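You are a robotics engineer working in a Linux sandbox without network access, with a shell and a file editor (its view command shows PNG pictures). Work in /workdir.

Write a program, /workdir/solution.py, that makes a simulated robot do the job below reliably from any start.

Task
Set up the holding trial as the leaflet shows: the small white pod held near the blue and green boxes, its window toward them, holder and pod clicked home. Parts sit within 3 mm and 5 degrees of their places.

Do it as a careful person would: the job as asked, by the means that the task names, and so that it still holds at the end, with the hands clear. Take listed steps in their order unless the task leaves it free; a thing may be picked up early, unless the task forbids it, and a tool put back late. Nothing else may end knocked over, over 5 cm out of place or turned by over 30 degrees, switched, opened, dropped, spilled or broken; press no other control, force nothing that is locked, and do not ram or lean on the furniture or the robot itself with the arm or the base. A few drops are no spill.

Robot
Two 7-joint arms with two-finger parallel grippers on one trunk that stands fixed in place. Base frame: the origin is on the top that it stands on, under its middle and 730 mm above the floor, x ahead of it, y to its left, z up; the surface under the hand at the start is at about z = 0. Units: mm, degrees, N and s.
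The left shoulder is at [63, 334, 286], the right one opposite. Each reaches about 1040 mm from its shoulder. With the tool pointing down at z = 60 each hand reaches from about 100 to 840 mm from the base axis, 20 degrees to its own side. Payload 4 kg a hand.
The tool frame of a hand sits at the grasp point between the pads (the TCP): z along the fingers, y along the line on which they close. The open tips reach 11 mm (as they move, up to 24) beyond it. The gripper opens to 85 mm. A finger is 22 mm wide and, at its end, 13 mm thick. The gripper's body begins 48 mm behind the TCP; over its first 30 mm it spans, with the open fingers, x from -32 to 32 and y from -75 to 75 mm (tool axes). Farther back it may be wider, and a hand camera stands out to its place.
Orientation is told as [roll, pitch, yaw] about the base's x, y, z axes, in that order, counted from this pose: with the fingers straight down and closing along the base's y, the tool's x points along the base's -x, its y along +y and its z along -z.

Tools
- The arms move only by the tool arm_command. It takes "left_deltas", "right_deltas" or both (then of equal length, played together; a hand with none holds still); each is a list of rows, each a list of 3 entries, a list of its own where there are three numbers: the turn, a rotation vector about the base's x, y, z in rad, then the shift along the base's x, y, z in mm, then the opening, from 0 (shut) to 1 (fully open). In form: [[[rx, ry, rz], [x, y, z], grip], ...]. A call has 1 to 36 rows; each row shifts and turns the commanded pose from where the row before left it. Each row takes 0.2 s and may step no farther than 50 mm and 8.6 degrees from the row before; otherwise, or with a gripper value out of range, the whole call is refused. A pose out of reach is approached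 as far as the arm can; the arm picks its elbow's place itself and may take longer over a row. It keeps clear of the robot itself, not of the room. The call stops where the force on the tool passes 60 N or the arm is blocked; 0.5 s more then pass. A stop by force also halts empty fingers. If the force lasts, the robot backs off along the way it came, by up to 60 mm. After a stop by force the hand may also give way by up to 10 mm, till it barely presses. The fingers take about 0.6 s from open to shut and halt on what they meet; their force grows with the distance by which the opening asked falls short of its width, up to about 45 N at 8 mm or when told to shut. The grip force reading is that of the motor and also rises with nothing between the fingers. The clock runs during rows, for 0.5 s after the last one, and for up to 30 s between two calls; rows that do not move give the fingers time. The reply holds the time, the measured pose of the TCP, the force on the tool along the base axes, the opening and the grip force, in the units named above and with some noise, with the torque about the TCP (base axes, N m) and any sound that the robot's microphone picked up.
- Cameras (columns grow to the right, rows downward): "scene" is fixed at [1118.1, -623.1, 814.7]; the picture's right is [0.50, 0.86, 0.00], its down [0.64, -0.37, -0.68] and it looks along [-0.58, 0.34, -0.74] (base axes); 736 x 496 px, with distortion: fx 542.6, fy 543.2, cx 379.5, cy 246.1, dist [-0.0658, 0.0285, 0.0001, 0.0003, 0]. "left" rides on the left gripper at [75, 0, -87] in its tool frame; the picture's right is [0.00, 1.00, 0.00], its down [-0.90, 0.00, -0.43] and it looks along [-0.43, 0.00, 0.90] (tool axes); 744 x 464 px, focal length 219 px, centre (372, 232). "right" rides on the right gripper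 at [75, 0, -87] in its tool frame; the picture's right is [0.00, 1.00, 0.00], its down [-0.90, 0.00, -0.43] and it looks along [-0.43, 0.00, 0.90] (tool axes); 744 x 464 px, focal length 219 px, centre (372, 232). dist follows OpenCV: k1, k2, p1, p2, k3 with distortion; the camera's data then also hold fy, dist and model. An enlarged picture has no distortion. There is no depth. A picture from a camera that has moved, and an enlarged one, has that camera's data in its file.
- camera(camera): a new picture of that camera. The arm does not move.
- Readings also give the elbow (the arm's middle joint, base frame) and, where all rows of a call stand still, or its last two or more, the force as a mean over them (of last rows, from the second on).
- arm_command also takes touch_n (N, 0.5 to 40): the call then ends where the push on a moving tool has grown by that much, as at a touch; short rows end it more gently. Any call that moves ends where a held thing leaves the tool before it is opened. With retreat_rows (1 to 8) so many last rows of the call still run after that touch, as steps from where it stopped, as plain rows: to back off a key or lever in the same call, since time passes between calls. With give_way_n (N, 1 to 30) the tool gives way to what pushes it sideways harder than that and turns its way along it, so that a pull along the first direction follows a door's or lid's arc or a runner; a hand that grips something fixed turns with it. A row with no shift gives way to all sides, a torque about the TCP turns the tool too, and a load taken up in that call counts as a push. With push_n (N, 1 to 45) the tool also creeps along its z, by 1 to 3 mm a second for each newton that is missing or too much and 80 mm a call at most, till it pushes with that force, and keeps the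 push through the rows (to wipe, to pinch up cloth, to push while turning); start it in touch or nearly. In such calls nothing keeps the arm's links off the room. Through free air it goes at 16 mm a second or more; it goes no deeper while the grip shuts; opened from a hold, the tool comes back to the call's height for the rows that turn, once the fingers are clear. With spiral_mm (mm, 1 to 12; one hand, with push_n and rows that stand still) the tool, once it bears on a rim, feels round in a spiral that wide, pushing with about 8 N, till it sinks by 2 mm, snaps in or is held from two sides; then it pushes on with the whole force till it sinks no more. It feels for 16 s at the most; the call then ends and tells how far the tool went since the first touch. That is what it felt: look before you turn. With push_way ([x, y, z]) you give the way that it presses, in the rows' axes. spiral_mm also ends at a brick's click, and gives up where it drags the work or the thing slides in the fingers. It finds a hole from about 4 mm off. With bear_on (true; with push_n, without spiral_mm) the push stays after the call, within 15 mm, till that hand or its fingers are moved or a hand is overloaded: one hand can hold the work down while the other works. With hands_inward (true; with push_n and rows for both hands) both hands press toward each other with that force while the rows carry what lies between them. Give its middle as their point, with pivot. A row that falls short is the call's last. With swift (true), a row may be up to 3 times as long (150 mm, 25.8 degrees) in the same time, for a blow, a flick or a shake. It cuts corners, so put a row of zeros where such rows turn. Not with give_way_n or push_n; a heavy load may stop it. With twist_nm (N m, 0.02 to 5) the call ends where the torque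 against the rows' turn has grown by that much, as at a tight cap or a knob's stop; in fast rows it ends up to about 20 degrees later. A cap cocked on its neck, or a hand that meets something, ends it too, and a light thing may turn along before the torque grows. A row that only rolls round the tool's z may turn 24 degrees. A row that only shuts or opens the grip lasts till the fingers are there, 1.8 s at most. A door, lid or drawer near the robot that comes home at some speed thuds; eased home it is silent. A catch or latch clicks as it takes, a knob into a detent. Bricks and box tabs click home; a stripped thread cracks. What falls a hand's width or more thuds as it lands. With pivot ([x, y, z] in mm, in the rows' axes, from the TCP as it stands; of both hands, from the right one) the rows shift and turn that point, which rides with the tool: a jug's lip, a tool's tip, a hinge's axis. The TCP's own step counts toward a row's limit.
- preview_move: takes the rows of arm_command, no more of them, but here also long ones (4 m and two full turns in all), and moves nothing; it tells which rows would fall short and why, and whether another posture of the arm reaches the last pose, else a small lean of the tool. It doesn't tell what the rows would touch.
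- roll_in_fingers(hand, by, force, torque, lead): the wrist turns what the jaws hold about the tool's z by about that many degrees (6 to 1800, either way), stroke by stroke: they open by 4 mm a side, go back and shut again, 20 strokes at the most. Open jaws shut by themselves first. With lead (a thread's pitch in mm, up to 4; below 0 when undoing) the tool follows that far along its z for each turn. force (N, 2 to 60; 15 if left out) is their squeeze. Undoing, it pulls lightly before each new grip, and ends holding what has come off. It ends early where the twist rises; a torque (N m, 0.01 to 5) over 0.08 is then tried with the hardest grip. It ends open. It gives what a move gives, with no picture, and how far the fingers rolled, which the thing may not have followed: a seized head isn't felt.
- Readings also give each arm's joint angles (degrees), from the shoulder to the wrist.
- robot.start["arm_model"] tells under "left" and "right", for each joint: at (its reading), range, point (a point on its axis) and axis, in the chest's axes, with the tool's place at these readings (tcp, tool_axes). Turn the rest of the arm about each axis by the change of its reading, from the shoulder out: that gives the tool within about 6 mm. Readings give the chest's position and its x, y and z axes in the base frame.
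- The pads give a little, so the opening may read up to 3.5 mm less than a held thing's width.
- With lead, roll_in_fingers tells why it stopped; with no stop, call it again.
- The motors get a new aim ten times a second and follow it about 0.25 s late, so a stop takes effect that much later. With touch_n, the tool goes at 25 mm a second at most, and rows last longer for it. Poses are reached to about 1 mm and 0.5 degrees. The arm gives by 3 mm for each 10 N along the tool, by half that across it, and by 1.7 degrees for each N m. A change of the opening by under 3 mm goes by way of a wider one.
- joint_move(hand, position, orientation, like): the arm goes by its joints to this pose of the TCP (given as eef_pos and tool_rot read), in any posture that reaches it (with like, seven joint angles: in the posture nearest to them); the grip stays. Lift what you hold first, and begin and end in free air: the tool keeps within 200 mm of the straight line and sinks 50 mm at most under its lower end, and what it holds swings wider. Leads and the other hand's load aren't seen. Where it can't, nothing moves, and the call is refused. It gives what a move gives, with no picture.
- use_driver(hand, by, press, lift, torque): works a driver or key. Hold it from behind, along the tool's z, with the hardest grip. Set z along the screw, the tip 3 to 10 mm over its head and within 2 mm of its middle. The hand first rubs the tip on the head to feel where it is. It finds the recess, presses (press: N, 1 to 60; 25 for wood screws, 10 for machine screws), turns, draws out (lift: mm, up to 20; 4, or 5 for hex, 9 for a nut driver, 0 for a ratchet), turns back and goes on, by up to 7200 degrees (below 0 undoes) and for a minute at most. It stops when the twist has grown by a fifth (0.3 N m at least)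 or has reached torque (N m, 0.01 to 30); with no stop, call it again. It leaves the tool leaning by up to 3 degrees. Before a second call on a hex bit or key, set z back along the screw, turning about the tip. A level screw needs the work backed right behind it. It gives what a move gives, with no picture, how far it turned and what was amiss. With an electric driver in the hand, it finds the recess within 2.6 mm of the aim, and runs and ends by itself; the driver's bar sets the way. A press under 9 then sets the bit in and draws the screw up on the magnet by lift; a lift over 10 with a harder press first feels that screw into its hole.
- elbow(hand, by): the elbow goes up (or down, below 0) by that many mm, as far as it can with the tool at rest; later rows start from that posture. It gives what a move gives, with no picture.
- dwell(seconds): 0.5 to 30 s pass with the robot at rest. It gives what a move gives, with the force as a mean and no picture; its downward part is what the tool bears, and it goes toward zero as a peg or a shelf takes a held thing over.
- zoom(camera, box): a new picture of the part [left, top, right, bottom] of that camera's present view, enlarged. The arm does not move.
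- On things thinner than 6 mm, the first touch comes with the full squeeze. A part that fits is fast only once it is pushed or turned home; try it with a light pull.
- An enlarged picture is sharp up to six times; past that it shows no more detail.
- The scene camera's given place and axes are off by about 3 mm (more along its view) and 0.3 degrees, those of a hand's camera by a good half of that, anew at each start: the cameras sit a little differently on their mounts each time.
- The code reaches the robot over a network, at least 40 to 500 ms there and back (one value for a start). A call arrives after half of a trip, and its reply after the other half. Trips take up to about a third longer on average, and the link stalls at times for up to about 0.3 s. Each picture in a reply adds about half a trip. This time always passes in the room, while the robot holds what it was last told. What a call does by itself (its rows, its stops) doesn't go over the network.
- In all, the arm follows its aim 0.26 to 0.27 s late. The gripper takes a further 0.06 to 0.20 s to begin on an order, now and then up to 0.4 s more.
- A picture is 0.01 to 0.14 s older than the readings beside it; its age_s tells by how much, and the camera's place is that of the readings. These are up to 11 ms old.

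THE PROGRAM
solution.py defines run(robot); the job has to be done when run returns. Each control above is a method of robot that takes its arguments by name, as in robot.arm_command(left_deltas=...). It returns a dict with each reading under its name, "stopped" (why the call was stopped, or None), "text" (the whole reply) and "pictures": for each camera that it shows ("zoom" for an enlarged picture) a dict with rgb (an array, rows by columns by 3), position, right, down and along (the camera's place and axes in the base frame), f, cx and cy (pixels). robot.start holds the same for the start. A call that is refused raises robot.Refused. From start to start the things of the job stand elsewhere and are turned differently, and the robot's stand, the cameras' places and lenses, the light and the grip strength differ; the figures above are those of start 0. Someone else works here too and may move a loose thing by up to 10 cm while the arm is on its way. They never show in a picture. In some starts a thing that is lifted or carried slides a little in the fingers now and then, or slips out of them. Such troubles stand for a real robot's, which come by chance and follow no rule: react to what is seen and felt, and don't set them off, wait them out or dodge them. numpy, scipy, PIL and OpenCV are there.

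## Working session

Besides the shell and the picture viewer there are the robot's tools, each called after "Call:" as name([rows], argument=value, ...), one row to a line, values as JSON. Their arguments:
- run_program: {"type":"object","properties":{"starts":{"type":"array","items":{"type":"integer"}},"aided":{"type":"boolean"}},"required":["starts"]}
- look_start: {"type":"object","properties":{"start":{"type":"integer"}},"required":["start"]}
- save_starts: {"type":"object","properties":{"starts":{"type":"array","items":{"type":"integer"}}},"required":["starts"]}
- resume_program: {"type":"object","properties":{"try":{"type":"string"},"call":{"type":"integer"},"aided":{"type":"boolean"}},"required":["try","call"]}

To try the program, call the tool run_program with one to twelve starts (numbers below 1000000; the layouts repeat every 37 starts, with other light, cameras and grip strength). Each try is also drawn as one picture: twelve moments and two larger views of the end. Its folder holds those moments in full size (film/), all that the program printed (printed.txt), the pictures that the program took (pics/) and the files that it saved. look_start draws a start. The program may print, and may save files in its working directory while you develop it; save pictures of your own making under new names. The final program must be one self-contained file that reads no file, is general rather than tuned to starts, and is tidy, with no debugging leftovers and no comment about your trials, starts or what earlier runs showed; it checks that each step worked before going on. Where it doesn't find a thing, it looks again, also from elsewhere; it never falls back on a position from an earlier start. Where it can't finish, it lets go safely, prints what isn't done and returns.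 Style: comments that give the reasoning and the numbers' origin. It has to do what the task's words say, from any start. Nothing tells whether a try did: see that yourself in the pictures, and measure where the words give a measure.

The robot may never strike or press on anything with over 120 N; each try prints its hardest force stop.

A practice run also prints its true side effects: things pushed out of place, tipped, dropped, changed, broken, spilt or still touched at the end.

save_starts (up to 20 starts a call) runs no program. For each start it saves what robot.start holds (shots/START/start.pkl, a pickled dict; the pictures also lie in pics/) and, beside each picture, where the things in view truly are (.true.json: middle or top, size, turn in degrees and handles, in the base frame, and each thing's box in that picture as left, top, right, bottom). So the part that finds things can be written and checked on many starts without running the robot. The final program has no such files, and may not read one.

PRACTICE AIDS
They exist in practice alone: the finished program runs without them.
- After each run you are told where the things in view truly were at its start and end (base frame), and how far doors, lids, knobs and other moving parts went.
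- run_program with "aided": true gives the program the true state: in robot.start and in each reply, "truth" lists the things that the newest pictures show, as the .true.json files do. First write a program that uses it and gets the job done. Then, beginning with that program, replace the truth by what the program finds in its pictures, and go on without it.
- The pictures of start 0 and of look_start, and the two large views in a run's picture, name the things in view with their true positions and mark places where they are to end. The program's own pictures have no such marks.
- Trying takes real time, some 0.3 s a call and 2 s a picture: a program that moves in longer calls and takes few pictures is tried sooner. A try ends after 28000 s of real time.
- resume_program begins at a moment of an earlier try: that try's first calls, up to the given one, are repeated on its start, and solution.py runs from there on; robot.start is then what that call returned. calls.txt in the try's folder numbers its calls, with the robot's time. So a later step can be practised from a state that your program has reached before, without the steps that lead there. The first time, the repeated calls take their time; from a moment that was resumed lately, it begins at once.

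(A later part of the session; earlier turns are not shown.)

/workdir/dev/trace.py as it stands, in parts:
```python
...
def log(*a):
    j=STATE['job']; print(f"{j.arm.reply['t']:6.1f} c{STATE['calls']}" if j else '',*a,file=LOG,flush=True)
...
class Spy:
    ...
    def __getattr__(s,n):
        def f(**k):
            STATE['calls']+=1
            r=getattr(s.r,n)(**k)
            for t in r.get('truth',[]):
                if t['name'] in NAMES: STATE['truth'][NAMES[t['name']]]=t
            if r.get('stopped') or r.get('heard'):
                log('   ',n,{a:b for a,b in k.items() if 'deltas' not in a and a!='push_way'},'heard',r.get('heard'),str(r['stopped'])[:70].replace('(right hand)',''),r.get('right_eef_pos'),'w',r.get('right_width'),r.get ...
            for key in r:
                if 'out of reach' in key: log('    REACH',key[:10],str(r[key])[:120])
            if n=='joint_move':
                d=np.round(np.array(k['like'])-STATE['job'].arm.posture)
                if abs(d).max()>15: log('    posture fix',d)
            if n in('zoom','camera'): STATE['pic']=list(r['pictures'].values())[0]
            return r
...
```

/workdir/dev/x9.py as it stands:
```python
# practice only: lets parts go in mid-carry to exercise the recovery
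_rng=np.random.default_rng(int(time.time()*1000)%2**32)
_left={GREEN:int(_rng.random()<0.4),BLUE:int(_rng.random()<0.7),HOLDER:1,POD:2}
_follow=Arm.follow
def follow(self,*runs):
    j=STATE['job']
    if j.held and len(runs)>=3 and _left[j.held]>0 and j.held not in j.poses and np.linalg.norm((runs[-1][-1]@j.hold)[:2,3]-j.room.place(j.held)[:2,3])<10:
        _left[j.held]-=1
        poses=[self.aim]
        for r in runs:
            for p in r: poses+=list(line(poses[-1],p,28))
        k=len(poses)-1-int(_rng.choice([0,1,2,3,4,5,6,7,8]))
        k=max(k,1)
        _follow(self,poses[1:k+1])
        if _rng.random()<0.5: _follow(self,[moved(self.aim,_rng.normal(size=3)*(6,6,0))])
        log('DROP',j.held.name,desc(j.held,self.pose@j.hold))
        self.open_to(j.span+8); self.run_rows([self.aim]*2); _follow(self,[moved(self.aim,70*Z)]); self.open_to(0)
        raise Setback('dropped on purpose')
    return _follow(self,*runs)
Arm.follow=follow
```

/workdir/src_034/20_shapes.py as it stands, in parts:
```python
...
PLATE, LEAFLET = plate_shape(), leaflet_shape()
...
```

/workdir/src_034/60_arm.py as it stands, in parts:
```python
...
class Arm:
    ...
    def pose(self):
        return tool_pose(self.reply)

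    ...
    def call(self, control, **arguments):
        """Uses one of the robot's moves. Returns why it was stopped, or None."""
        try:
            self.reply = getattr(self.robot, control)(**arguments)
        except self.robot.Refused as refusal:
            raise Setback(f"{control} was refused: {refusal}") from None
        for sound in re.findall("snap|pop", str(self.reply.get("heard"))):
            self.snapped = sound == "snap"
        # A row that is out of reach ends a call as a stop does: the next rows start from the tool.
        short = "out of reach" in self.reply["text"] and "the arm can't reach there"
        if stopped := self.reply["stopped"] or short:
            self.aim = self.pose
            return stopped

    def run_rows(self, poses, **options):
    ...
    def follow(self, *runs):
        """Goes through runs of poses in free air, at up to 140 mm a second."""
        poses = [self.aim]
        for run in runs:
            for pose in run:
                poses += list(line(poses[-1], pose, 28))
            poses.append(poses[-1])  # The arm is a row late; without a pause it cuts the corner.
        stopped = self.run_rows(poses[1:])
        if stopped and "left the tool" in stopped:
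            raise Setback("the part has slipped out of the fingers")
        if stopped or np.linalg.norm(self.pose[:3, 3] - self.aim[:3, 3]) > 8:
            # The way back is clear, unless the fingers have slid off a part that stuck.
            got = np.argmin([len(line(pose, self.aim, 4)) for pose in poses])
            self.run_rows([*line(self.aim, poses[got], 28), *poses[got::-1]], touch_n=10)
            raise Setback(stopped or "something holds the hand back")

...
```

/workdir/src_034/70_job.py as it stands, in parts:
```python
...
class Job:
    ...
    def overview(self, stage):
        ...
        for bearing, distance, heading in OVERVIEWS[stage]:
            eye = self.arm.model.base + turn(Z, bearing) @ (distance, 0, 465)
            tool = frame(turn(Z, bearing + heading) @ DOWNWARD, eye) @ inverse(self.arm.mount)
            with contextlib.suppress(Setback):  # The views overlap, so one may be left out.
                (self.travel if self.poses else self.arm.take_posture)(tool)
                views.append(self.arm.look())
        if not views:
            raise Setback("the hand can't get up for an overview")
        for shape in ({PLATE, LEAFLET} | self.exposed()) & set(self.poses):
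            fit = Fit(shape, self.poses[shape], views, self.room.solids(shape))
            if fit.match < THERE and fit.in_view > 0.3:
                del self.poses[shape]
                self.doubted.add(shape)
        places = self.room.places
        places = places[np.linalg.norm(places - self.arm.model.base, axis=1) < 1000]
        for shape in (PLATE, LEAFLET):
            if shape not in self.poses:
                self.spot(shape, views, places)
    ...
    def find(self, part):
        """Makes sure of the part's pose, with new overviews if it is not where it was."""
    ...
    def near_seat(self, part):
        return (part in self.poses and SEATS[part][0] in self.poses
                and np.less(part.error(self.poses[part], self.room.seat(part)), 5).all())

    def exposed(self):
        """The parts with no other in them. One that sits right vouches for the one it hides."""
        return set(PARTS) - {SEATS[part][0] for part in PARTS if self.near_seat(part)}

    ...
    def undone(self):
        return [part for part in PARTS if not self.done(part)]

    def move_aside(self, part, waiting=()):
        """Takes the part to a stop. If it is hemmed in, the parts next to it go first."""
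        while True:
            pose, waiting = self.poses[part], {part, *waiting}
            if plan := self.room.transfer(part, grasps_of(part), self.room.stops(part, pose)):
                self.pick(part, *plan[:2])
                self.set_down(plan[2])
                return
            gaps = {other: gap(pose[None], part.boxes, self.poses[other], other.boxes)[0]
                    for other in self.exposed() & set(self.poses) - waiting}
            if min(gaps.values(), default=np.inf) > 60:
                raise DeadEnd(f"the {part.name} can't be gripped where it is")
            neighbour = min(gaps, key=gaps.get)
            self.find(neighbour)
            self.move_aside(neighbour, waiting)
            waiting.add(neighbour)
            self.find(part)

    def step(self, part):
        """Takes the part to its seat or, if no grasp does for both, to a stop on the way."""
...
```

```bash
cd /workdir && grep -v "press aim\|posture fix\|search\|overview" runs/034_start255/log.txt | cut -c1-230 | head -120
```

```text
  92.1 c21     REACH right hand row 1
 110.4 c28     REACH right hand row 1
 127.6 c36 calibrated [ 75.76   0.61 -85.73] (519.6,-286.5,16.9) y135.0 t0.0 T(520, -286, 17) y135 t0
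 127.6 c36 STEP green box
 137.8 c39     REACH right hand row 1
 154.3 c46     REACH right hand row 1
 159.1 c49   transfer w56 tilt 0->0 tip [ 0.  0. 17.] to (545.0,-312.0,29.9) y135.0 t0.0 q [[-5, 61, 0, 55, 0, 63, -59], [2, 42, 0, 98, 0, 40, -47]] 1s
 172.8 c52     REACH right hand row 1
 179.3 c56   confirm green v10 m0.83 iv0.61 moved [0.4 0.1] (710.4,-386.6,20.9) y116.2 t0.5 T(710, -387, 21) y116 t0
 190.3 c62   hold v11 m0.85 change [ 0.  -0.2 -0. ] [-0.  -0.4 -0. ] (710.7,-386.3,49.4) y116.2 t0.3 T(710, -386, 50) y116 t0 2s
 196.6 c65   hold v12 m0.79 change [ 0.1 -0.  -0.2] [-0.1 -0.1  0.1] (543.9,-311.8,54.2) y134.9 t0.1 T(544, -312, 54) y135 t0 3s
 199.0 c67   confirm plate v13 m0.79 iv0.36 moved [0.3 0.1] (519.8,-286.3,16.9) y134.9 t0.1 T(520, -286, 17) y135 t0
 201.2 c69     arm_command {'touch_n': 5} heard None stopped in row 20 : the force on the tool changed by as mu [544.3, -312.1, 46.1] w 55.9 
 207.5 c71   hold v14 m0.77 change [-0. -0. -0.] [ 0.   0.1 -0. ] (544.5,-312.1,30.1) y134.9 t0.2 T(545, -312, 30) y135 t0 3s
 207.5 c71   push_home True snapped False err place [0.6 0.2] F [3.3, -0.2, 0.1]
 215.4 c75   confirm green v15 m0.80 iv0.56 moved [0.1 0.2] (545.0,-311.9,29.9) y134.9 t0.3 T(545, -312, 30) y135 t0
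 215.4 c75 STEP blue box
 225.5 c78     REACH right hand row 1
 245.5 c86     REACH right hand row 1
 250.1 c89   transfer w44 tilt 10->10 tip [ 1.  0. 36.] to (536.3,-303.3,73.9) y-45.1 t0.3 q [[-15, 71, 0, 30, 3, 69, -18], [-2, 41, 0, 89, -8, 58, 141]] 2s
 267.4 c95   confirm blue  v18 m0.62 iv0.37 moved [0.7 0.4] (792.3,-542.4,31.2) y148.4 t0.1 T(792, -542, 31) y-31 t0
 278.6 c101   hold v19 m0.79 change [-0.3 -0.1  0.1] [-0.  -0.4  0. ] (792.7,-542.2,61.5) y148.3 t0.5 T(792, -542, 61) y-32 t0 2s
 278.6 c102     arm_command {} heard None stopped in row 15 : the held thing left the tool; the comm [688.1, -445.7, 89.2] w 0.0 
 284.1 c102 !! SETBACK in carry : the part has slipped out of the fingers
 297.8 c108     REACH right hand row 1
 308.3 c114     REACH right hand row 1
 324.8 c121     REACH right hand row 1
 334.6 c127     REACH right hand row 1
 339.1 c130 STEP green box
 367.4 c139     REACH right hand row 1
 372.0 c142 STEP blue box
 377.8 c145     REACH right hand row 1
 393.8 c152     REACH right hand row 1
 398.9 c155   transfer w50 tilt 0->0 tip [ 0.  0. 31.] to (535.8,-303.4,73.7) y-45.0 t0.3 q [[-12, 65, 0, 44, 0, 71, -63], [3, 37, 0, 98, 0, 45, 42]] 1s
 412.1 c161   confirm blue  v28 m0.85 iv0.44 moved [0.7 0.8] (728.2,-467.9,31.2) y-164.9 t0.6 T(728, -468, 31) y15 t0
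 423.2 c167   hold v29 m0.78 change [ 0.1 -0.1  0.3] [ 0.  -0.3 -0.1] (728.6,-468.7,60.5) y-164.9 t0.8 T(728, -469, 61) y15 t0 2s
 431.7 c169     REACH right hand row 1
 434.5 c171   hold v30 m0.84 change [ 0.  -0.   0.1] [-0.   0.1 -0. ] (535.5,-302.7,99.5) y-44.8 t0.3 T(536, -303, 100) y135 t1 2s
 436.8 c173   confirm green v31 m0.64 iv0.21 moved [0.6 0.3] (544.4,-311.4,29.8) y135.2 t0.3 T(545, -312, 30) y135 t0
 438.9 c175     arm_command {'touch_n': 5} heard None stopped in row 20 : the force on the tool changed by as mu [535.9, -303.4, 97.4] w 50.0 
 445.4 c177   hold v32 m0.80 change [ 0.1  0.  -0.1] [ 0.  -0.2  0. ] (536.0,-303.3,74.0) y-45.3 t0.3 T(536, -304, 74) y135 t0 2s
 445.4 c177   push_home True snapped False err place [0.6 0.4] F [1.5, 0.5, -0.4]
 453.0 c181   confirm blue  v33 m0.79 iv0.35 moved [0.5 0.5] (536.2,-303.4,74.0) y-45.1 t0.5 T(536, -304, 74) y135 t0
 453.0 c181 STEP holder
 458.0 c184     REACH right hand row 1
 470.7 c190     REACH right hand row 1
 475.3 c193   transfer w45 tilt 38->40 tip [ 1.  0. 79.] to (472.6,-239.5,72.4) y135.0 t0.0 q [[9, 56, 0, 82, -9, 80, -20], [-6, 51, 0, 79, -24, 83, 151]] 0s
 490.6 c199   confirm holde v36 m0.77 iv0.42 moved [0.4 0.4] (383.7,-216.9,26.9) y-38.2 t78.3 T(383, -217, 27) y-37 t78
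 501.9 c205   hold v37 m0.34 change [17.8 -0.2 15.7] [ 0.   1.7 -0.2] (387.2,-219.0,33.5) y-37.2 t77.7 T(393, -220, 33) y-16 t70 3s
 512.3 c207 DROP holder (469.6,-230.8,109.4) y134.8 t0.1
 518.4 c211 !! SETBACK in carry : dropped on purpose
 531.9 c216     SHORT [ 2.3 -0.6  3.8] [ 322. -635.  359.] [-91.6  20.7 -35.5  81.1 -13.1  87.6 103.4] 19 elbow: [51.2, -476.6, 680.5] right joints allow a turn about the tool's z of: [290.0, -140.0] chest position: [-0.1, -0.1, 2
 531.9 c217     REACH right hand row 1
 542.5 c223     REACH right hand row 1
 567.7 c235     REACH right hand row 1
 572.1 c238 STEP blue box
 605.3 c241     REACH right hand row 1
 620.6 c249 STEP holder
 625.7 c252     REACH right hand row 1
 643.2 c259     REACH right hand row 1
 671.2 c271     REACH right hand row 1
 676.1 c274   transfer w38 tilt 9->0 tip [ 0.  0. 28.] to (257.8,-24.1,30.0) y-30.0 t0.0 q [[26, 39, 0, 106, -12, 41, -139], [57, 32, 0, 121, 0, 27, 93]] 2s
 707.5 c277     REACH right hand row 1
 713.9 c281   confirm pod v48 m0.62 iv0.53 moved [0.5 0.5] (414.2,-106.6,31.9) y56.9 t9.7 T(414, -106, 33) y57 t10
 725.1 c287   hold v49 m0.72 change [-0.2 -0.1 -0. ] [0.1 0.1 0. ] (414.6,-106.8,61.6) y56.7 t9.8 T(415, -107, 62) y57 t9 3s
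 725.1 c288     arm_command {} heard None stopped in row 26 : the held thing left the tool; the comm [336.6, -67.3, 126.6] w 0.3 
 732.8 c288 !! SETBACK in carry : the part has slipped out of the fingers
 747.3 c294     REACH right hand row 1
 757.4 c300     REACH right hand row 1
 773.9 c307     REACH right hand row 1
 783.9 c313     REACH right hand row 1
 788.3 c316 STEP blue box
 839.1 c325     REACH right hand row 1
 843.9 c328 STEP holder
 864.2 c337     REACH right hand row 1
 869.2 c340   transfer: none 1 0s
 869.2 c340   transfer w45 tilt 34->60 tip [ 5.  0. 78.] to (697.8,-472.1,56.5) y-90.0 t0.0 q [[56, 43, 0, 117, 52, 43, -153], [12, 71, 0, 55, 59, 82, 54]] 1s
 882.6 c343     REACH right hand row 1
 889.3 c347   confirm holde v58 m0.82 iv0.49 moved [0.3 0.2] (412.0,-161.5,26.3) y-40.7 t93.8 T(412, -162, 27) y-45 t95
 900.5 c353   hold v59 m0.54 change [ 0.2 -0.1 -0.2] [-0.   0.1 -0.1] (411.4,-161.8,56.4) y-42.2 t93.9 T(411, -162, 57) y-48 t95 3s
 900.5 c354     arm_command {} heard None stopped in row 36 : the held thing left the tool; the comm [695.8, -442.8, 134.0] w 0.0 
 910.3 c354 !! SETBACK in carry : the part has slipped out of the fingers
 924.2 c360     REACH right hand row 1
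 934.4 c366     REACH right hand row 1
 951.0 c373     REACH right hand row 1
 960.9 c379     REACH right hand row 1
 965.3 c382 STEP blue box
 982.0 c385     REACH right hand row 1
 994.5 c391     REACH right hand row 1
 999.3 c394 STEP holder
1017.8 c402     REACH right hand row 1
1022.3 c405   transfer w45 tilt 0->0 tip [ 0.  0. 71.] to (472.6,-239.5,72.4) y135.0 t0.0 q [[-5, 61, 0, 46, 0, 73, 76], [12, 30, 0, 107, 0, 42, -57]] 2s
1036.0 c411   confirm holde v68 m0.80 iv0.54 moved [0.4 0.5] (727.5,-383.6,56.6) y-108.0 t0.4 T(728, -384, 57) y-108 t0
1047.3 c417   hold v69 m0.73 change [ 0.1 -0.   0.1] [-0.5  0.2  0.1] (726.8,-383.4,86.2) y-108.2 t0.6 T(727, -383, 87) y-108 t1 3s
1047.3 c418     arm_command {} heard None stopped in row 12 : the held thing left the tool; the comm [694.6, -338.6, 124.9] w 0.0 
1052.8 c418 !! SETBACK in carry : the part has slipped out of the fingers
1074.9 c429     REACH right hand row 1
1091.5 c436     REACH right hand row 1
1101.3 c442     REACH right hand row 1
1105.7 c445 STEP blue box
1129.0 c448     REACH right hand row 1
1141.4 c454     REACH right hand row 1
1146.2 c457 STEP holder
1166.5 c466     REACH right hand row 1
1171.4 c469   transfer: none 1 0s
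1171.4 c469   transfer w45 tilt 27->60 tip [13.  0. 62.] to (697.8,-472.1,56.5) y120.0 t0.0 q [[14, 46, 0, 97, 50, 27, 88], [13, 58, 0, 94, 89, 56, -148]] 1s
1186.4 c475   confirm holde v78 m0.82 iv0.57 moved [0.5 0.5] (666.4,-299.5,17.5) y-34.6 t87.7 T(667, -299, 17) y-35 t88
1197.5 c481   hold v79 m0.78 change [ 0.1 -0.   0.1] [-0.2  0.  -0.4] (666.5,-300.2,48.0) y-31.9 t87.7 T(667, -300, 48) y-31 t88 2s
1210.3 c484     REACH right hand row 1
1216.7 c486   hold v80 m0.76 change [1.4 0.  0.6] [ 0.   3.7 -0. ] (697.4,-475.0,77.8) y119.9 t3.5 T(697, -475, 77) y120 t3 2s
1219.0 c488     arm_command {'touch_n': 3} heard None stopped in row 11 : the force on the tool changed by as mu [682.5, -444.5, 75.2] w 44.9 
1227.7 c490 STEP holder
1241.3 c498     REACH right hand row 1
1246.1 c501   transfer w45 tilt 0->0 tip [ 0.  0. 71.] to (472.6,-239.5,72.4) y135.0 t0.0 q [[-13, 58, 0, 51, 0, 71, 133], [12, 30, 0, 108, 0, 42, 123]] 1s
1261.5 c505     REACH right hand row 1
1267.6 c509   confirm holde v83 m0.83 iv0.51 moved [0.5 0.8] (698.9,-472.6,56.3) y120.0 t0.6 T(699, -472, 57) y120 t0
1275.9 c513     arm_command {} heard None stopped in row 3 : the held thing left the tool; the comma [700.0, -472.2, 123.1] w 0.0 
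1278.2 c513 !! SETBACK in pick : the part has slipped out of the fingers
1291.7 c519     REACH right hand row 1
1301.5 c525     REACH right hand row 1
```

```bash
cd /workdir && python3 - <<'P'
import glob,re,collections
rows=collections.defaultdict(list)
for d in sorted(glob.glob('runs/0[12]*_start*')+glob.glob('runs/03*_start*')):
    try: t=open(d+'/log.txt').read()
    except: continue
    run=int(d[5:8]); st=int(d.split('start')[1])
    if run<14: continue
    picks=len(re.findall(r'transfer w',t)); slips=len(re.findall('left the tool',t))
    if picks: rows[st].append((run,picks,slips))
tot=[0,0]; hist=collections.Counter()
for st,v in sorted(rows.items()):
    p=sum(x[1] for x in v); s=sum(x[2] for x in v); tot[0]+=p; tot[1]+=s
    for x in v: hist[x[2]]+=1
    if s: print(st,v)
print(tot,len(rows),sorted(hist.items()))
P
grep -n "left the tool\|DROP\|transfer" runs/034_start255/log.txt | cut -c1-200
```

```text
14 [(20, 4, 2), (21, 5, 0)]
19 [(22, 6, 2)]
32 [(20, 5, 0), (21, 11, 4)]
42 [(23, 11, 6)]
59 [(23, 12, 7)]
68 [(23, 9, 4)]
79 [(25, 7, 2)]
84 [(25, 16, 4)]
91 [(25, 6, 2)]
102 [(25, 5, 3)]
105 [(25, 7, 4)]
109 [(25, 8, 4)]
117 [(26, 12, 5)]
131 [(26, 26, 1)]
133 [(26, 17, 4)]
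153 [(27, 8, 3)]
157 [(27, 6, 1)]
162 [(27, 10, 3)]
178 [(27, 5, 1)]
188 [(28, 7, 1)]
222 [(30, 13, 2)]
224 [(30, 11, 1), (34, 8, 0)]
231 [(30, 16, 1)]
239 [(30, 10, 1)]
247 [(30, 10, 3)]
250 [(28, 7, 2)]
255 [(30, 9, 2), (34, 14, 8)]
279 [(34, 9, 1)]
287 [(28, 8, 2)]
291 [(34, 10, 1)]
299 [(34, 10, 1)]
[853, 88] 111 [(0, 91), (1, 10), (2, 8), (3, 4), (4, 6), (5, 1), (6, 1), (7, 1), (8, 1)]
22: 159.1 c49   transfer w56 tilt 0->0 tip [ 0.  0. 17.] to (545.0,-312.0,29.9) y135.0 t0.0 q [[-5, 61, 0, 55, 0, 63, -59], [2, 42, 0, 98, 0, 40, -47]] 1s
38: 250.1 c89   transfer w44 tilt 10->10 tip [ 1.  0. 36.] to (536.3,-303.3,73.9) y-45.1 t0.3 q [[-15, 71, 0, 30, 3, 69, -18], [-2, 41, 0, 89, -8, 58, 141]] 2s
41: 278.6 c102     arm_command {} heard None stopped in row 15 : the held thing left the tool; the comm [688.1, -445.7, 89.2] w 0.0 
58: 398.9 c155   transfer w50 tilt 0->0 tip [ 0.  0. 31.] to (535.8,-303.4,73.7) y-45.0 t0.3 q [[-12, 65, 0, 44, 0, 71, -63], [3, 37, 0, 98, 0, 45, 42]] 1s
73: 475.3 c193   transfer w45 tilt 38->40 tip [ 1.  0. 79.] to (472.6,-239.5,72.4) y135.0 t0.0 q [[9, 56, 0, 82, -9, 80, -20], [-6, 51, 0, 79, -24, 83, 151]] 0s
76: 512.3 c207 DROP holder (469.6,-230.8,109.4) y134.8 t0.1
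97: 676.1 c274   transfer w38 tilt 9->0 tip [ 0.  0. 28.] to (257.8,-24.1,30.0) y-30.0 t0.0 q [[26, 39, 0, 106, -12, 41, -139], [57, 32, 0, 121, 0, 27, 93]] 2s
102: 725.1 c288     arm_command {} heard None stopped in row 26 : the held thing left the tool; the comm [336.6, -67.3, 126.6] w 0.3 
117: 869.2 c340   transfer: none 1 0s
118: 869.2 c340   transfer w45 tilt 34->60 tip [ 5.  0. 78.] to (697.8,-472.1,56.5) y-90.0 t0.0 q [[56, 43, 0, 117, 52, 43, -153], [12, 71, 0, 55, 59, 82, 54]] 1s
123: 900.5 c354     arm_command {} heard None stopped in row 36 : the held thing left the tool; the comm [695.8, -442.8, 134.0] w 0.0 
141:1022.3 c405   transfer w45 tilt 0->0 tip [ 0.  0. 71.] to (472.6,-239.5,72.4) y135.0 t0.0 q [[-5, 61, 0, 46, 0, 73, 76], [12, 30, 0, 107, 0, 42, -57]] 2s
144:1047.3 c418     arm_command {} heard None stopped in row 12 : the held thing left the tool; the comm [694.6, -338.6, 124.9] w 0.0 
159:1171.4 c469   transfer: none 1 0s
160:1171.4 c469   transfer w45 tilt 27->60 tip [13.  0. 62.] to (697.8,-472.1,56.5) y120.0 t0.0 q [[14, 46, 0, 97, 50, 27, 88], [13, 58, 0, 94, 89, 56, -148]] 1s
169:1246.1 c501   transfer w45 tilt 0->0 tip [ 0.  0. 71.] to (472.6,-239.5,72.4) y135.0 t0.0 q [[-13, 58, 0, 51, 0, 71, 133], [12, 30, 0, 108, 0, 42, 123]] 1s
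172:1275.9 c513     arm_command {} heard None stopped in row 3 : the held thing left the tool; the comma [700.0, -472.2, 123.1] w 0.0 
187:1384.8 c563   transfer w35 tilt 0->0 tip [ 0.  0. 80.] to (472.6,-239.5,72.4) y135.0 t0.0 q [[-12, 58, 0, 50, 0, 72, -140], [12, 29, 0, 107, 0, 44, -147]] 2s
219:1494.9 c618   transfer: none 1 1s
220:1494.9 c618   transfer w38 tilt 30->60 tip [-3. -0. 18.] to (673.8,-488.1,30.0) y-90.0 t0.0 q [[72, 38, 0, 130, 74, 31, 22], [12, 74, 0, 61, 60, 77, -134]] 1s
225:1551.3 c633     arm_command {} heard None stopped in row 11 : the held thing left the tool; the comm [655.5, -302.5, 65.7] w 0.2 
245:1706.0 c696   transfer: none 1 0s
246:1706.0 c696   transfer w38 tilt 0->0 tip [ 0.  0. 28.] to (689.8,-480.1,14.0) y120.0 t90.0 q [[1, 57, 0, 64, 0, 58, 7], [-14, 61, 0, 56, 0, 63, 134]] 0s
249:1736.3 c709     arm_command {} heard None stopped in row 8 : the held thing left the tool; the comma [681.2, -341.7, 82.9] w 0.0 
267:1885.4 c772   transfer: none 1 0s
268:1885.4 c772   transfer w38 tilt 1->0 tip [ 0.  0. 28.] to (705.8,-464.1,14.0) y-60.0 t90.0 q [[7, 57, 0, 66, 0, 58, 2], [-12, 63, 0, 52, 0, 65, 132]] 1s
271:1915.5 c785     arm_command {} heard None stopped in row 30 : the held thing left the tool; the comm [701.1, -436.3, 83.3] w 0.0 
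295:2116.7 c861   transfer w38 tilt 29->60 tip [ 5.  0. 31.] to (472.4,-239.9,121.9) y134.6 t0.4 q [[9, 66, 0, 51, 30, 72, -117], [55, 43, 0, 123, 72, 64, 15]] 1s
300:2166.8 c877 DROP pod (482.6,-253.5,181.3) y130.8 t3.6
```

```bash
cd /workdir && python3 - <<'P'
p='src/60_arm.py'; s=open(p).read()
s=s.replace('''        # A row that is out of reach ends a call as a stop does: the next rows start from the tool.
        short = "out of reach" in self.reply["text"] and "the arm can't reach there"
        if stopped := self.reply["stopped"] or short:
            self.aim = self.pose
            return stopped
''','''        stopped = self.reply["stopped"]
        # A row that is out of reach ends a call as a stop does: the next rows start from the tool.
        if not stopped and control == "arm_command" and "out of reach" in self.reply["text"]:
            stopped = "the arm fell short"
        if stopped:
            self.aim = self.pose
        return stopped
''')
s=s.replace('''        if stopped or np.linalg.norm(self.pose[:3, 3] - self.aim[:3, 3]) > 8:
''','''        if stopped or np.linalg.norm(self.reply["right_wrist_force"]) > 20:
''')
open(p,'w').write(s)
p='dev/trace.py'; s=open(p).read()
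s=s.replace("if 'out of reach' in key:","if 'out of reach' in key and n!='elbow':")
open(p,'w').write(s)
P
sed -n 36,90p src/60_arm.py; for s in 255 224 263 269 274 279 282 291 294 299; do grep -h "REACH" runs/034_start$s/log.txt | grep -v "row 1$" | head -3; done; grep -v "press aim\|posture fix\|REACH" runs/034_start291/log.txt | awk '/DROP holder/{c++} c>=1' | cut -c1-220 | head -70
```

```text
        try:
            self.reply = getattr(self.robot, control)(**arguments)
        except self.robot.Refused as refusal:
            raise Setback(f"{control} was refused: {refusal}") from None
        for sound in re.findall("snap|pop", str(self.reply.get("heard"))):
            self.snapped = sound == "snap"
        stopped = self.reply["stopped"]
        # A row that is out of reach ends a call as a stop does: the next rows start from the tool.
        if not stopped and control == "arm_command" and "out of reach" in self.reply["text"]:
            stopped = "the arm fell short"
        if stopped:
            self.aim = self.pose
        return stopped

    def run_rows(self, poses, **options):
        """One row to each of the poses. Returns why they were stopped, or None."""
        for first in range(0, len(poses), MOST_ROWS):
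            path = [self.aim, *poses[first:first + MOST_ROWS]]
            rows = [row(a, b, self.opening / WIDEST) for a, b in itertools.pairwise(path)]
            self.aim = path[-1]
            if stopped := self.call("arm_command", right_deltas=rows, **options):
                return stopped

    def follow(self, *runs):
        """Goes through runs of poses in free air, at up to 140 mm a second."""
        poses = [self.aim]
        for run in runs:
            for pose in run:
                poses += list(line(poses[-1], pose, 28))
            poses.append(poses[-1])  # The arm is a row late; without a pause it cuts the corner.
        stopped = self.run_rows(poses[1:])
        if stopped and "left the tool" in stopped:
            raise Setback("the part has slipped out of the fingers")
        if stopped or np.linalg.norm(self.reply["right_wrist_force"]) > 20:
            # The way back is clear, unless the fingers have slid off a part that stuck.
            got = np.argmin([len(line(pose, self.aim, 4)) for pose in poses])
            self.run_rows([*line(self.aim, poses[got], 28), *poses[got::-1]], touch_n=10)
            raise Setback(stopped or "something holds the hand back")

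    def feel(self, goal, force, step=4):
        """Goes straight to the goal, and tells whether a touch of that force ended it.

        The stop comes a row late, so the push grows by another 2 N for each mm of step.
        """
        way = unit(goal[:3, 3] - self.aim[:3, 3])
        self.run_rows(line(self.aim, goal, step), touch_n=force)
        if not self.reply["stopped"]:
            return False
        # The commanded pose stays on the line, as far along it as the tool has got.
        self.aim = moved(goal, way * (way @ (self.pose[:3, 3] - goal[:3, 3])))
        return True

    def feel_round(self):
        """Slides the held part round on a rim till it sinks into the hole."""
        if not self.run_rows([self.aim] * 3, push_n=8, push_way=[0, 0, -1], spiral_mm=3):
 882.6 c427     REACH right hand row 12 (row 12: joint 6 at its end (1 is at the shoulder); short by 3.0 mm and 1.0 degrees)
 493.0 c196 DROP holder (354.9,-241.5,115.9) y149.3 t0.6
 498.0 c199     SHORT [-3.9 -1.5 -0.5] [ 355. -243.  219.] [  9.2  17.2   5.9 107.1 -13.5  72.7 -28. ] 4  right_elbow: [183.5, -313.4, 690.9] right joints allow a turn about the tool's z of: [210.0, -300.0] chest positio
 499.8 c200     SHORT [-3.8 -1.5 -0.8] [ 355. -243.  219.] [  9.2  17.3   5.9 107.1 -13.5  72.7 -27.9] 1  right_elbow: [184.7, -313.8, 688.0] right joints allow a turn about the tool's z of: [210.0, -300.0] chest positio
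 499.8 c200 !! SETBACK in carry : dropped on purpose
 500.9 c201     SHORT [-3.8 -1.5 -0.8] [ 355. -243.  219.] [  9.2  17.3   5.9 107.1 -13.5  72.7 -27.9] 1  right_elbow: [184.7, -313.8, 688.0] right joints allow a turn about the tool's z of: [210.0, -300.0] chest positio
 502.5 c202     SHORT [-3.8 -1.5 -0.8] [ 355. -243.  219.] [  9.2  17.3   5.9 107.1 -13.5  72.7 -27.9] 1  right_elbow: [184.7, -313.8, 688.0] right joints allow a turn about the tool's z of: [210.0, -300.0] chest positio
 506.7 c203 overview (0,)
 555.5 c227   search holde v[36, 37, 38, 39] m0.45 e1059 iv2.5 (355.5,-241.4,56.6) y152.1 t0.4 T(355, -241, 57) y151 t0 rival m0.25 e586  9s
 555.5 c227 STEP blue box
 587.1 c238 STEP holder
 610.8 c249   search holde v[42, 43] m0.67 e842 iv1.3 (355.4,-241.2,56.7) y151.8 t0.5 T(355, -241, 57) y151 t0 rival m0.37 e490  10s
 610.8 c249   transfer w45 tilt 0->0 tip [ 0.  0. 71.] to (472.5,-239.5,72.5) y135.0 t0.0 q [[17, 22, 0, 129, 1, 29, 134], [12, 30, 0, 108, 0, 42, 123]] 2s
 628.1 c256   confirm holde v44 m0.82 iv0.51 moved [0.2 0.2] (355.4,-241.1,56.8) y151.6 t0.4 T(355, -241, 57) y151 t0
 639.4 c262   hold v45 m0.77 change [-0.1  0.1 -0.2] [-0.1  0.2  0. ] (354.6,-240.3,87.9) y151.6 t0.1 T(354, -240, 88) y151 t0 3s
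 639.4 c263     arm_command {} heard None stopped in row 12 : the held thing left the tool; the comm [476.0, -241.5, 150.0] w 0.0 
 644.4 c263 !! SETBACK in carry : the part has slipped out of the fingers
 651.4 c266 overview (0,)
 700.8 c291   search holde v[46, 47, 48, 49] m0.43 e813 iv1.9 (362.1,-273.8,23.5) y37.0 t96.4 T(362, -274, 25) y45 t96 rival m0.29 e509  8s
 700.8 c291 STEP blue box
 734.5 c303 STEP holder
 758.4 c314   search holde v[52, 53] m0.84 e774 iv1.0 (362.0,-274.0,25.1) y43.7 t96.4 T(362, -274, 25) y45 t96 rival m0.39 e418  7s
 758.4 c314   transfer: none 1 0s
 758.4 c314   transfer w45 tilt 5->10 tip [ 2.  0. 81.] to (690.1,-488.1,17.9) y90.0 t90.0 q [[6, 30, 0, 132, -10, 22, 15], [-17, 63, 0, 53, -10, 68, -69]] 1s
 779.8 c321   confirm holde v54 m0.74 iv0.29 moved [0.3 0.4] (361.8,-274.1,25.1) y45.4 t96.2 T(362, -274, 25) y45 t96
 791.4 c327   hold v55 m0.69 change [ 0.8 -0.3 -0.1] [-0.1 -1.  -0.6] (364.4,-274.5,54.7) y50.2 t95.3 T(364, -274, 54) y45 t96 3s
 803.9 c331   hold v56 m0.66 change [-0.  -0.  -0.1] [ 0.   0.1 -0.1] (689.4,-488.1,38.7) y-154.6 t90.1 T(689, -488, 38) y-105 t91 4s
 806.5 c333     arm_command {'touch_n': 3} heard None stopped in row 11 : the force on the tool changed by as mu [691.7, -463.9, 40.5] w 45.4 
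 815.3 c335 STEP holder
 835.0 c346   search holde v[57, 58] m0.80 e711 iv1.0 (691.8,-486.6,17.0) y92.3 t87.2 T(692, -487, 17) y90 t88 rival m0.32 e331  7s
 835.0 c346   transfer w45 tilt 47->40 tip [-4.  0. 70.] to (472.5,-239.5,72.5) y135.0 t0.0 q [[9, 69, 0, 59, 50, 71, -124], [-6, 52, 0, 79, -24, 83, -28]] 1s
 856.3 c353   confirm holde v59 m0.79 iv0.56 moved [0.7 0.6] (692.0,-486.4,16.4) y88.4 t87.3 T(692, -487, 17) y90 t88
 867.4 c359   hold v60 m0.68 change [-0.1 -0.1 -0.2] [ 0.2 -0.  -0.3] (691.5,-486.1,45.3) y89.5 t87.2 T(691, -487, 46) y92 t88 3s
 884.1 c364   hold v61 m0.75 change [-0.2  0.1 -0.1] [-0.  -0.3 -0.1] (472.7,-239.2,108.8) y135.1 t0.3 T(473, -239, 108) y135 t0 5s
 886.8 c366   confirm plate v62 m0.00 iv0.00 moved [0. 0.] (519.5,-286.5,17.0) y135.0 t0.0 T(520, -286, 17) y135 t0
 888.8 c368     arm_command {'touch_n': 5} heard None stopped in row 19 : the force on the tool changed by as mu [485.5, -252.2, 114.0] w 45.2 
 894.9 c370   hold v63 m0.79 change [0.4 0.  0.4] [ 0.   1.4 -0.1] (472.0,-238.4,82.5) y135.3 t1.6 T(472, -239, 83) y135 t1 4s
 910.1 c381     arm_command {} heard snap None [486.4, -253.2, 103.9] w 45.2 
 912.9 c382   push_home True snapped True err place [0.3 0.7] F [2.8, -0.1, -4.9]
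 920.3 c386   confirm holde v64 m0.85 iv0.41 moved [0.5 0.2] (472.1,-239.3,72.7) y135.1 t0.2 T(473, -240, 73) y135 t0
 920.3 c386 STEP pod
 951.4 c399   search pod v[65, 66] m0.49 e352 iv1.5 (284.0,14.3,30.6) y-107.5 t0.5 T(284, 14, 30) y-107 t0 rival m0.35 e220  17s
 951.4 c399   transfer w38 tilt 1->0 tip [-10.   0.  28.] to (472.3,-239.7,121.9) y135.1 t0.2 q [[57, 36, 0, 110, -1, 34, 16], [11, 27, 0, 105, 0, 48, -56]] 3s
 967.4 c405   confirm pod v67 m0.76 iv0.70 moved [0.3 0.8] (283.9,14.4,30.3) y-107.3 t0.6 T(284, 14, 30) y-107 t0
 978.8 c411   hold v68 m0.57 change [-0.6 -0.   0.1] [-0.1 -0.2 -0.1] (283.4,14.4,58.6) y-107.3 t0.5 T(283, 14, 58) y-107 t0 3s
 990.5 c413 DROP pod (442.4,-200.3,180.2) y152.2 t0.2
 990.5 c414     arm_command {} heard thud None [450.4, -204.9, 201.9] w 45.7 
 996.7 c417 !! SETBACK in carry : dropped on purpose
1003.8 c420 overview (0,)
1055.4 c445   search pod v[69, 70, 71, 72] m0.65 e759 iv2.2 (428.4,-172.0,11.7) y-31.0 t91.3 T(428, -172, 14) y-135 t90 rival m0.55 e491  54s
1055.4 c445 STEP blue box
1108.6 c457 STEP holder
1129.6 c468 STEP pod
1158.0 c480   search pod v[77, 78] m0.55 e438 iv1.3 (428.3,-172.4,14.1) y-39.2 t90.3 T(428, -172, 14) y-135 t90 rival m0.37 e193  14s
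1158.0 c480   transfer w38 tilt 40->50 tip [-6.  0. 34.] to (472.7,-240.5,122.0) y135.2 t0.6 q [[56, 46, 0, 121, 66, 44, 19], [-9, 56, 0, 70, -27, 98, 152]] 1s
1173.7 c486   confirm pod v79 m0.68 iv0.70 moved [0.2 0.6] (428.2,-172.3,14.1) y-40.6 t90.8 T(428, -172, 14) y-135 t90
1185.0 c492   hold v80 m0.67 change [-0.  -0.1 -0.1] [-0.  -0.1 -0. ] (427.1,-172.0,44.8) y-31.2 t90.8 T(427, -172, 45) y134 t90 2s
1195.1 c493 DROP pod (474.7,-241.2,194.6) y135.2 t0.6
1201.9 c497 !! SETBACK in carry : dropped on purpose
1208.9 c500 overview (0,)
1258.1 c525   search holde v[81, 82, 83, 84] m0.09 e-333 iv2.0 (475.2,-239.7,73.7) y132.1 t5.8 T(473, -240, 73) y135 t0 rival m0.07 e-477  1s
1258.1 c525   search pod v[81, 82, 83, 84] m0.44 e386 iv2.2 (466.2,-247.1,121.0) y-9.2 t97.7 T(465, -247, 135) y147 t50 rival m0.40 e311  57s
1258.1 c525 STEP blue box
1316.3 c537 STEP holder
1316.3 c537 overview (0,)
1366.3 c562   search holder nothing 450 keys T(473, -240, 73) y135 t0
1366.3 c562 overview (1,)
1432.0 c591   search holder nothing 0 keys T(473, -240, 73) y135 t0
1432.0 c591 overview (2,)
1440.0 c593     SHORT [ 0.4  4.2 -0.4] [ 477. -602.  354.] [-58.2  31.1 -19.4  63.2 -15.   92.1 100.8] 16 elbow: [170.1, -516.5, 646.0] right joints allow a turn about the tool's z of: [300.0, -120.0] chest position: [0.
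1485.5 c615   search holde v[96, 97, 98, 99] m0.39 e159 iv0.7 (472.5,-236.2,76.4) y-41.9 t11.0 T(473, -240, 73) y135 t0 rival m0.17 e24  29s
```

```bash
cd /workdir && grep -v "press aim\|posture fix\|REACH right hand row 1$" runs/034_start291/log.txt | awk '/^1485/{c++} c>=1' | cut -c1-220 | head -50; grep -n -B6 -A6 "row 12 (row" runs/034_*/log.txt | grep -v "REACH right hand row 1$" | cut -c1-250
```

```text
1485.5 c615   search holde v[96, 97, 98, 99] m0.39 e159 iv0.7 (472.5,-236.2,76.4) y-41.9 t11.0 T(473, -240, 73) y135 t0 rival m0.17 e24  29s
1518.8 c626   search holder nothing 450 keys T(473, -240, 73) y135 t0
1518.8 c626 !! SETBACK in examine : the holder is not there
1552.2 c639   search holder nothing 450 keys T(473, -240, 73) y135 t0
1552.2 c639 !! SETBACK in examine : the holder is not there
1552.2 c639 !! SETBACK in find : the holder is not to be found
1552.2 c639 overview (0,)
1606.5 c664   search holder nothing 450 keys T(473, -240, 73) y135 t0
1606.5 c664 STEP holder
1606.5 c664 overview (0,)
1666.1 c690   search holder nothing 450 keys T(473, -240, 73) y135 t0
1666.1 c690 overview (1,)
1734.3 c720   search holder nothing 0 keys T(473, -240, 73) y135 t0
1734.3 c720 overview (2,)
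1791.1 c744   search holde v[117, 118, 119, 120] m0.19 e-61 iv0.9 (460.0,-286.7,29.8) y166.4 t90.9 T(473, -240, 73) y135 t0 rival m0.11 e-158  19s
1844.5 c758   search holder nothing 450 keys T(473, -240, 73) y135 t0
1844.5 c758 !! SETBACK in examine : the holder is not there
1844.5 c758 !! SETBACK in find : the holder is not to be found
1844.5 c758 overview (0,)
1897.3 c783   search holde v[123, 124, 125, 126] m0.20 e184 iv1.9 (473.4,-239.1,71.6) y136.6 t1.6 T(473, -240, 73) y135 t0 rival m0.13 e-87  4s
1897.3 c783   search pod v[123, 124, 125, 126] m0.61 e894 iv2.9 (489.6,-268.1,112.5) y136.6 t71.0 T(490, -268, 113) y135 t70 rival m0.63 e726  37s
1897.3 c783 STEP holder
1948.2 c794   search holde v[127, 128] m0.53 e511 iv0.9 (472.8,-239.4,72.4) y135.3 t0.7 T(473, -240, 73) y135 t0   4s
1948.2 c794 STEP pod
1971.0 c804   search pod v[129, 130] m0.69 e455 iv1.2 (489.6,-268.4,113.0) y135.5 t70.0 T(490, -268, 113) y135 t70 rival m0.55 e289  4s
1971.0 c804   transfer w38 tilt 38->40 tip [ 2.  0. 41.] to (473.0,-240.2,121.6) y135.3 t0.7 q [[-18, 25, 0, 134, -86, 34, 95], [-6, 47, 0, 78, -24, 88, -30]] 1s
1994.8 c812   confirm pod v131 m0.70 iv0.64 moved [0.3 0.4] (489.6,-268.4,113.3) y135.3 t69.9 T(490, -268, 113) y135 t70
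2005.8 c818   hold v132 m0.74 change [-1.5 -0.1  2.5] [ 0.  -4.2 -0. ] (489.8,-267.6,140.1) y140.6 t66.5 T(490, -268, 140) y141 t67 2s
2014.5 c821   hold v133 m0.78 change [-0.1  0.  -0.2] [ 0.  -0.1 -0. ] (472.1,-241.7,176.9) y135.2 t0.8 T(473, -242, 176) y135 t1 2s
2017.0 c823   confirm holde v134 m0.79 iv0.54 moved [0.6 0.3] (472.3,-239.3,72.5) y135.1 t0.8 T(473, -240, 73) y135 t0
2027.5 c826     arm_command {'touch_n': 5} heard snap stopped in row 3 : the force on the tool changed by as muc [482.3, -250.6, 154.3] w 37.8 
2030.6 c828   hold v135 m0.74 change [ 0.2  0.  -0.1] [-0.   0.1  0. ] (472.8,-240.7,122.6) y135.2 t0.7 T(473, -241, 122) y135 t1 2s
2038.6 c833   push_home True snapped True err place [1.2 0.6] F [1.0, 0.6, 0.9]
2045.6 c837   confirm pod v136 m0.78 iv0.55 moved [0.7 0.6] (472.6,-239.9,122.1) y135.5 t1.0 T(473, -241, 122) y135 t0
2045.6 c837 STEP blue box
2072.8 c850 STEP pod
2095.1 c862 END {'green': ((545, -312, 30), 135.0, 0), 'blue ': ((537, -304, 74), 135.0, 0), 'holde': ((473, -240, 73), 135.0, 0), 'pod': ((473, -241, 122), 135.0, 0), 'leafl': ((326, -545, 133), 136.0, 0), 'plate': ((52
runs/034_start269/log.txt-131- 859.0 c413   confirm pod v63 m0.71 iv0.55 moved [0.7 0.2] (698.0,-300.4,18.2) y16.9 t89.3 T(698, -301, 19) y16 t90
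runs/034_start269/log.txt-132- 868.2 c419   hold v64 m0.60 change [ 0.2 -0.2  0.3] [ 0.2  0.1 -0.2] (695.7,-300.9,46.6) y17.1 t89.4 T(696, -301, 47) y18 t90 3s
runs/034_start269/log.txt-133- 875.8 c420 DROP pod (579.4,-312.2,189.2) y111.3 t26.0
runs/034_start269/log.txt-134- 876.8 c422     arm_command {} heard thud, thud None [581.3, -292.4, 226.2] w 35.4 
runs/034_start269/log.txt-135- 880.5 c424 !! SETBACK in carry : dropped on purpose
runs/034_start269/log.txt:136: 882.6 c427     REACH right hand row 12 (row 12: joint 6 at its end (1 is at the shoulder); short by 3.0 mm and 1.0 degrees)
runs/034_start269/log.txt-137- 885.7 c427 overview (0,)
runs/034_start269/log.txt-139- 893.1 c431     posture fix [-20.  -0. -28.  -1.   7.  -4.  -8.]
```

```bash
cd /workdir && python3 - <<'P'
p='src/70_job.py'; s=open(p).read()
s=s.replace('''        for shape in ({PLATE, LEAFLET} | self.exposed()) & set(self.poses):
''','''        # A seated part may be hidden by one that fell on it, so only a close look rules it out.
        loose = {part for part in self.exposed() if not self.near_seat(part)}
        for shape in ({PLATE, LEAFLET} | loose) & set(self.poses):
''')
s=s.replace('''        self.find(part)
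        if self.undone()[:1] != [part]:
''','''        for fallen in self.doubted & set(self.falls) & set(self.poses) - {part}:
            self.find(fallen)  # It may lie against this part and hide it.
        self.find(part)
        if self.undone()[:1] != [part]:
''')
open(p,'w').write(s)
P
rm -rf src_034; cp -r src src_035; ./build.sh dev/trace.py dev/x9.py; grep -n "DROP pod" -A3 runs/034_start{224,269,255}/log.txt | grep -v "REACH\|SHORT" | cut -c1-170 | tail -30
```

```text
1985 solution.py
runs/034_start224/log.txt:130: 766.3 c356 DROP pod (588.6,-325.3,180.7) y133.9 t0.5
runs/034_start224/log.txt-131- 772.1 c360 !! SETBACK in carry : dropped on purpose
runs/034_start224/log.txt-132- 778.3 c363 overview (0,)
--
runs/034_start224/log.txt:167:1055.9 c476 DROP pod (582.2,-352.9,184.5) y129.7 t6.0
runs/034_start224/log.txt-168-1055.9 c477     arm_command {} heard thud None [569.0, -338.7, 194.9] w 46.0 
runs/034_start224/log.txt-169-1057.1 c478     arm_command {} heard thud None [569.0, -338.7, 194.8] w 46.0 
runs/034_start224/log.txt-170-1061.3 c480 !! SETBACK in carry : dropped on purpose
--
runs/034_start269/log.txt:111: 697.1 c338 DROP pod (575.0,-283.9,180.3) y155.4 t0.3
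runs/034_start269/log.txt-112- 697.1 c339     arm_command {} heard thud None [583.9, -288.2, 201.2] w 45.6 
runs/034_start269/log.txt-113- 701.9 c342 !! SETBACK in carry : dropped on purpose
runs/034_start269/log.txt-114- 707.6 c345 overview (0,)
--
runs/034_start269/log.txt:133: 875.8 c420 DROP pod (579.4,-312.2,189.2) y111.3 t26.0
runs/034_start269/log.txt-134- 876.8 c422     arm_command {} heard thud, thud None [581.3, -292.4, 226.2] w 35.4 
runs/034_start269/log.txt-135- 880.5 c424 !! SETBACK in carry : dropped on purpose
--
runs/034_start255/log.txt:300:2166.8 c877 DROP pod (482.6,-253.5,181.3) y130.8 t3.6
runs/034_start255/log.txt-301-2168.1 c879     arm_command {} heard thud None [464.4, -233.9, 193.7] w 46.1 
runs/034_start255/log.txt-302-2172.7 c881 !! SETBACK in carry : dropped on purpose
runs/034_start255/log.txt-303-2179.7 c884 overview (0,)
```

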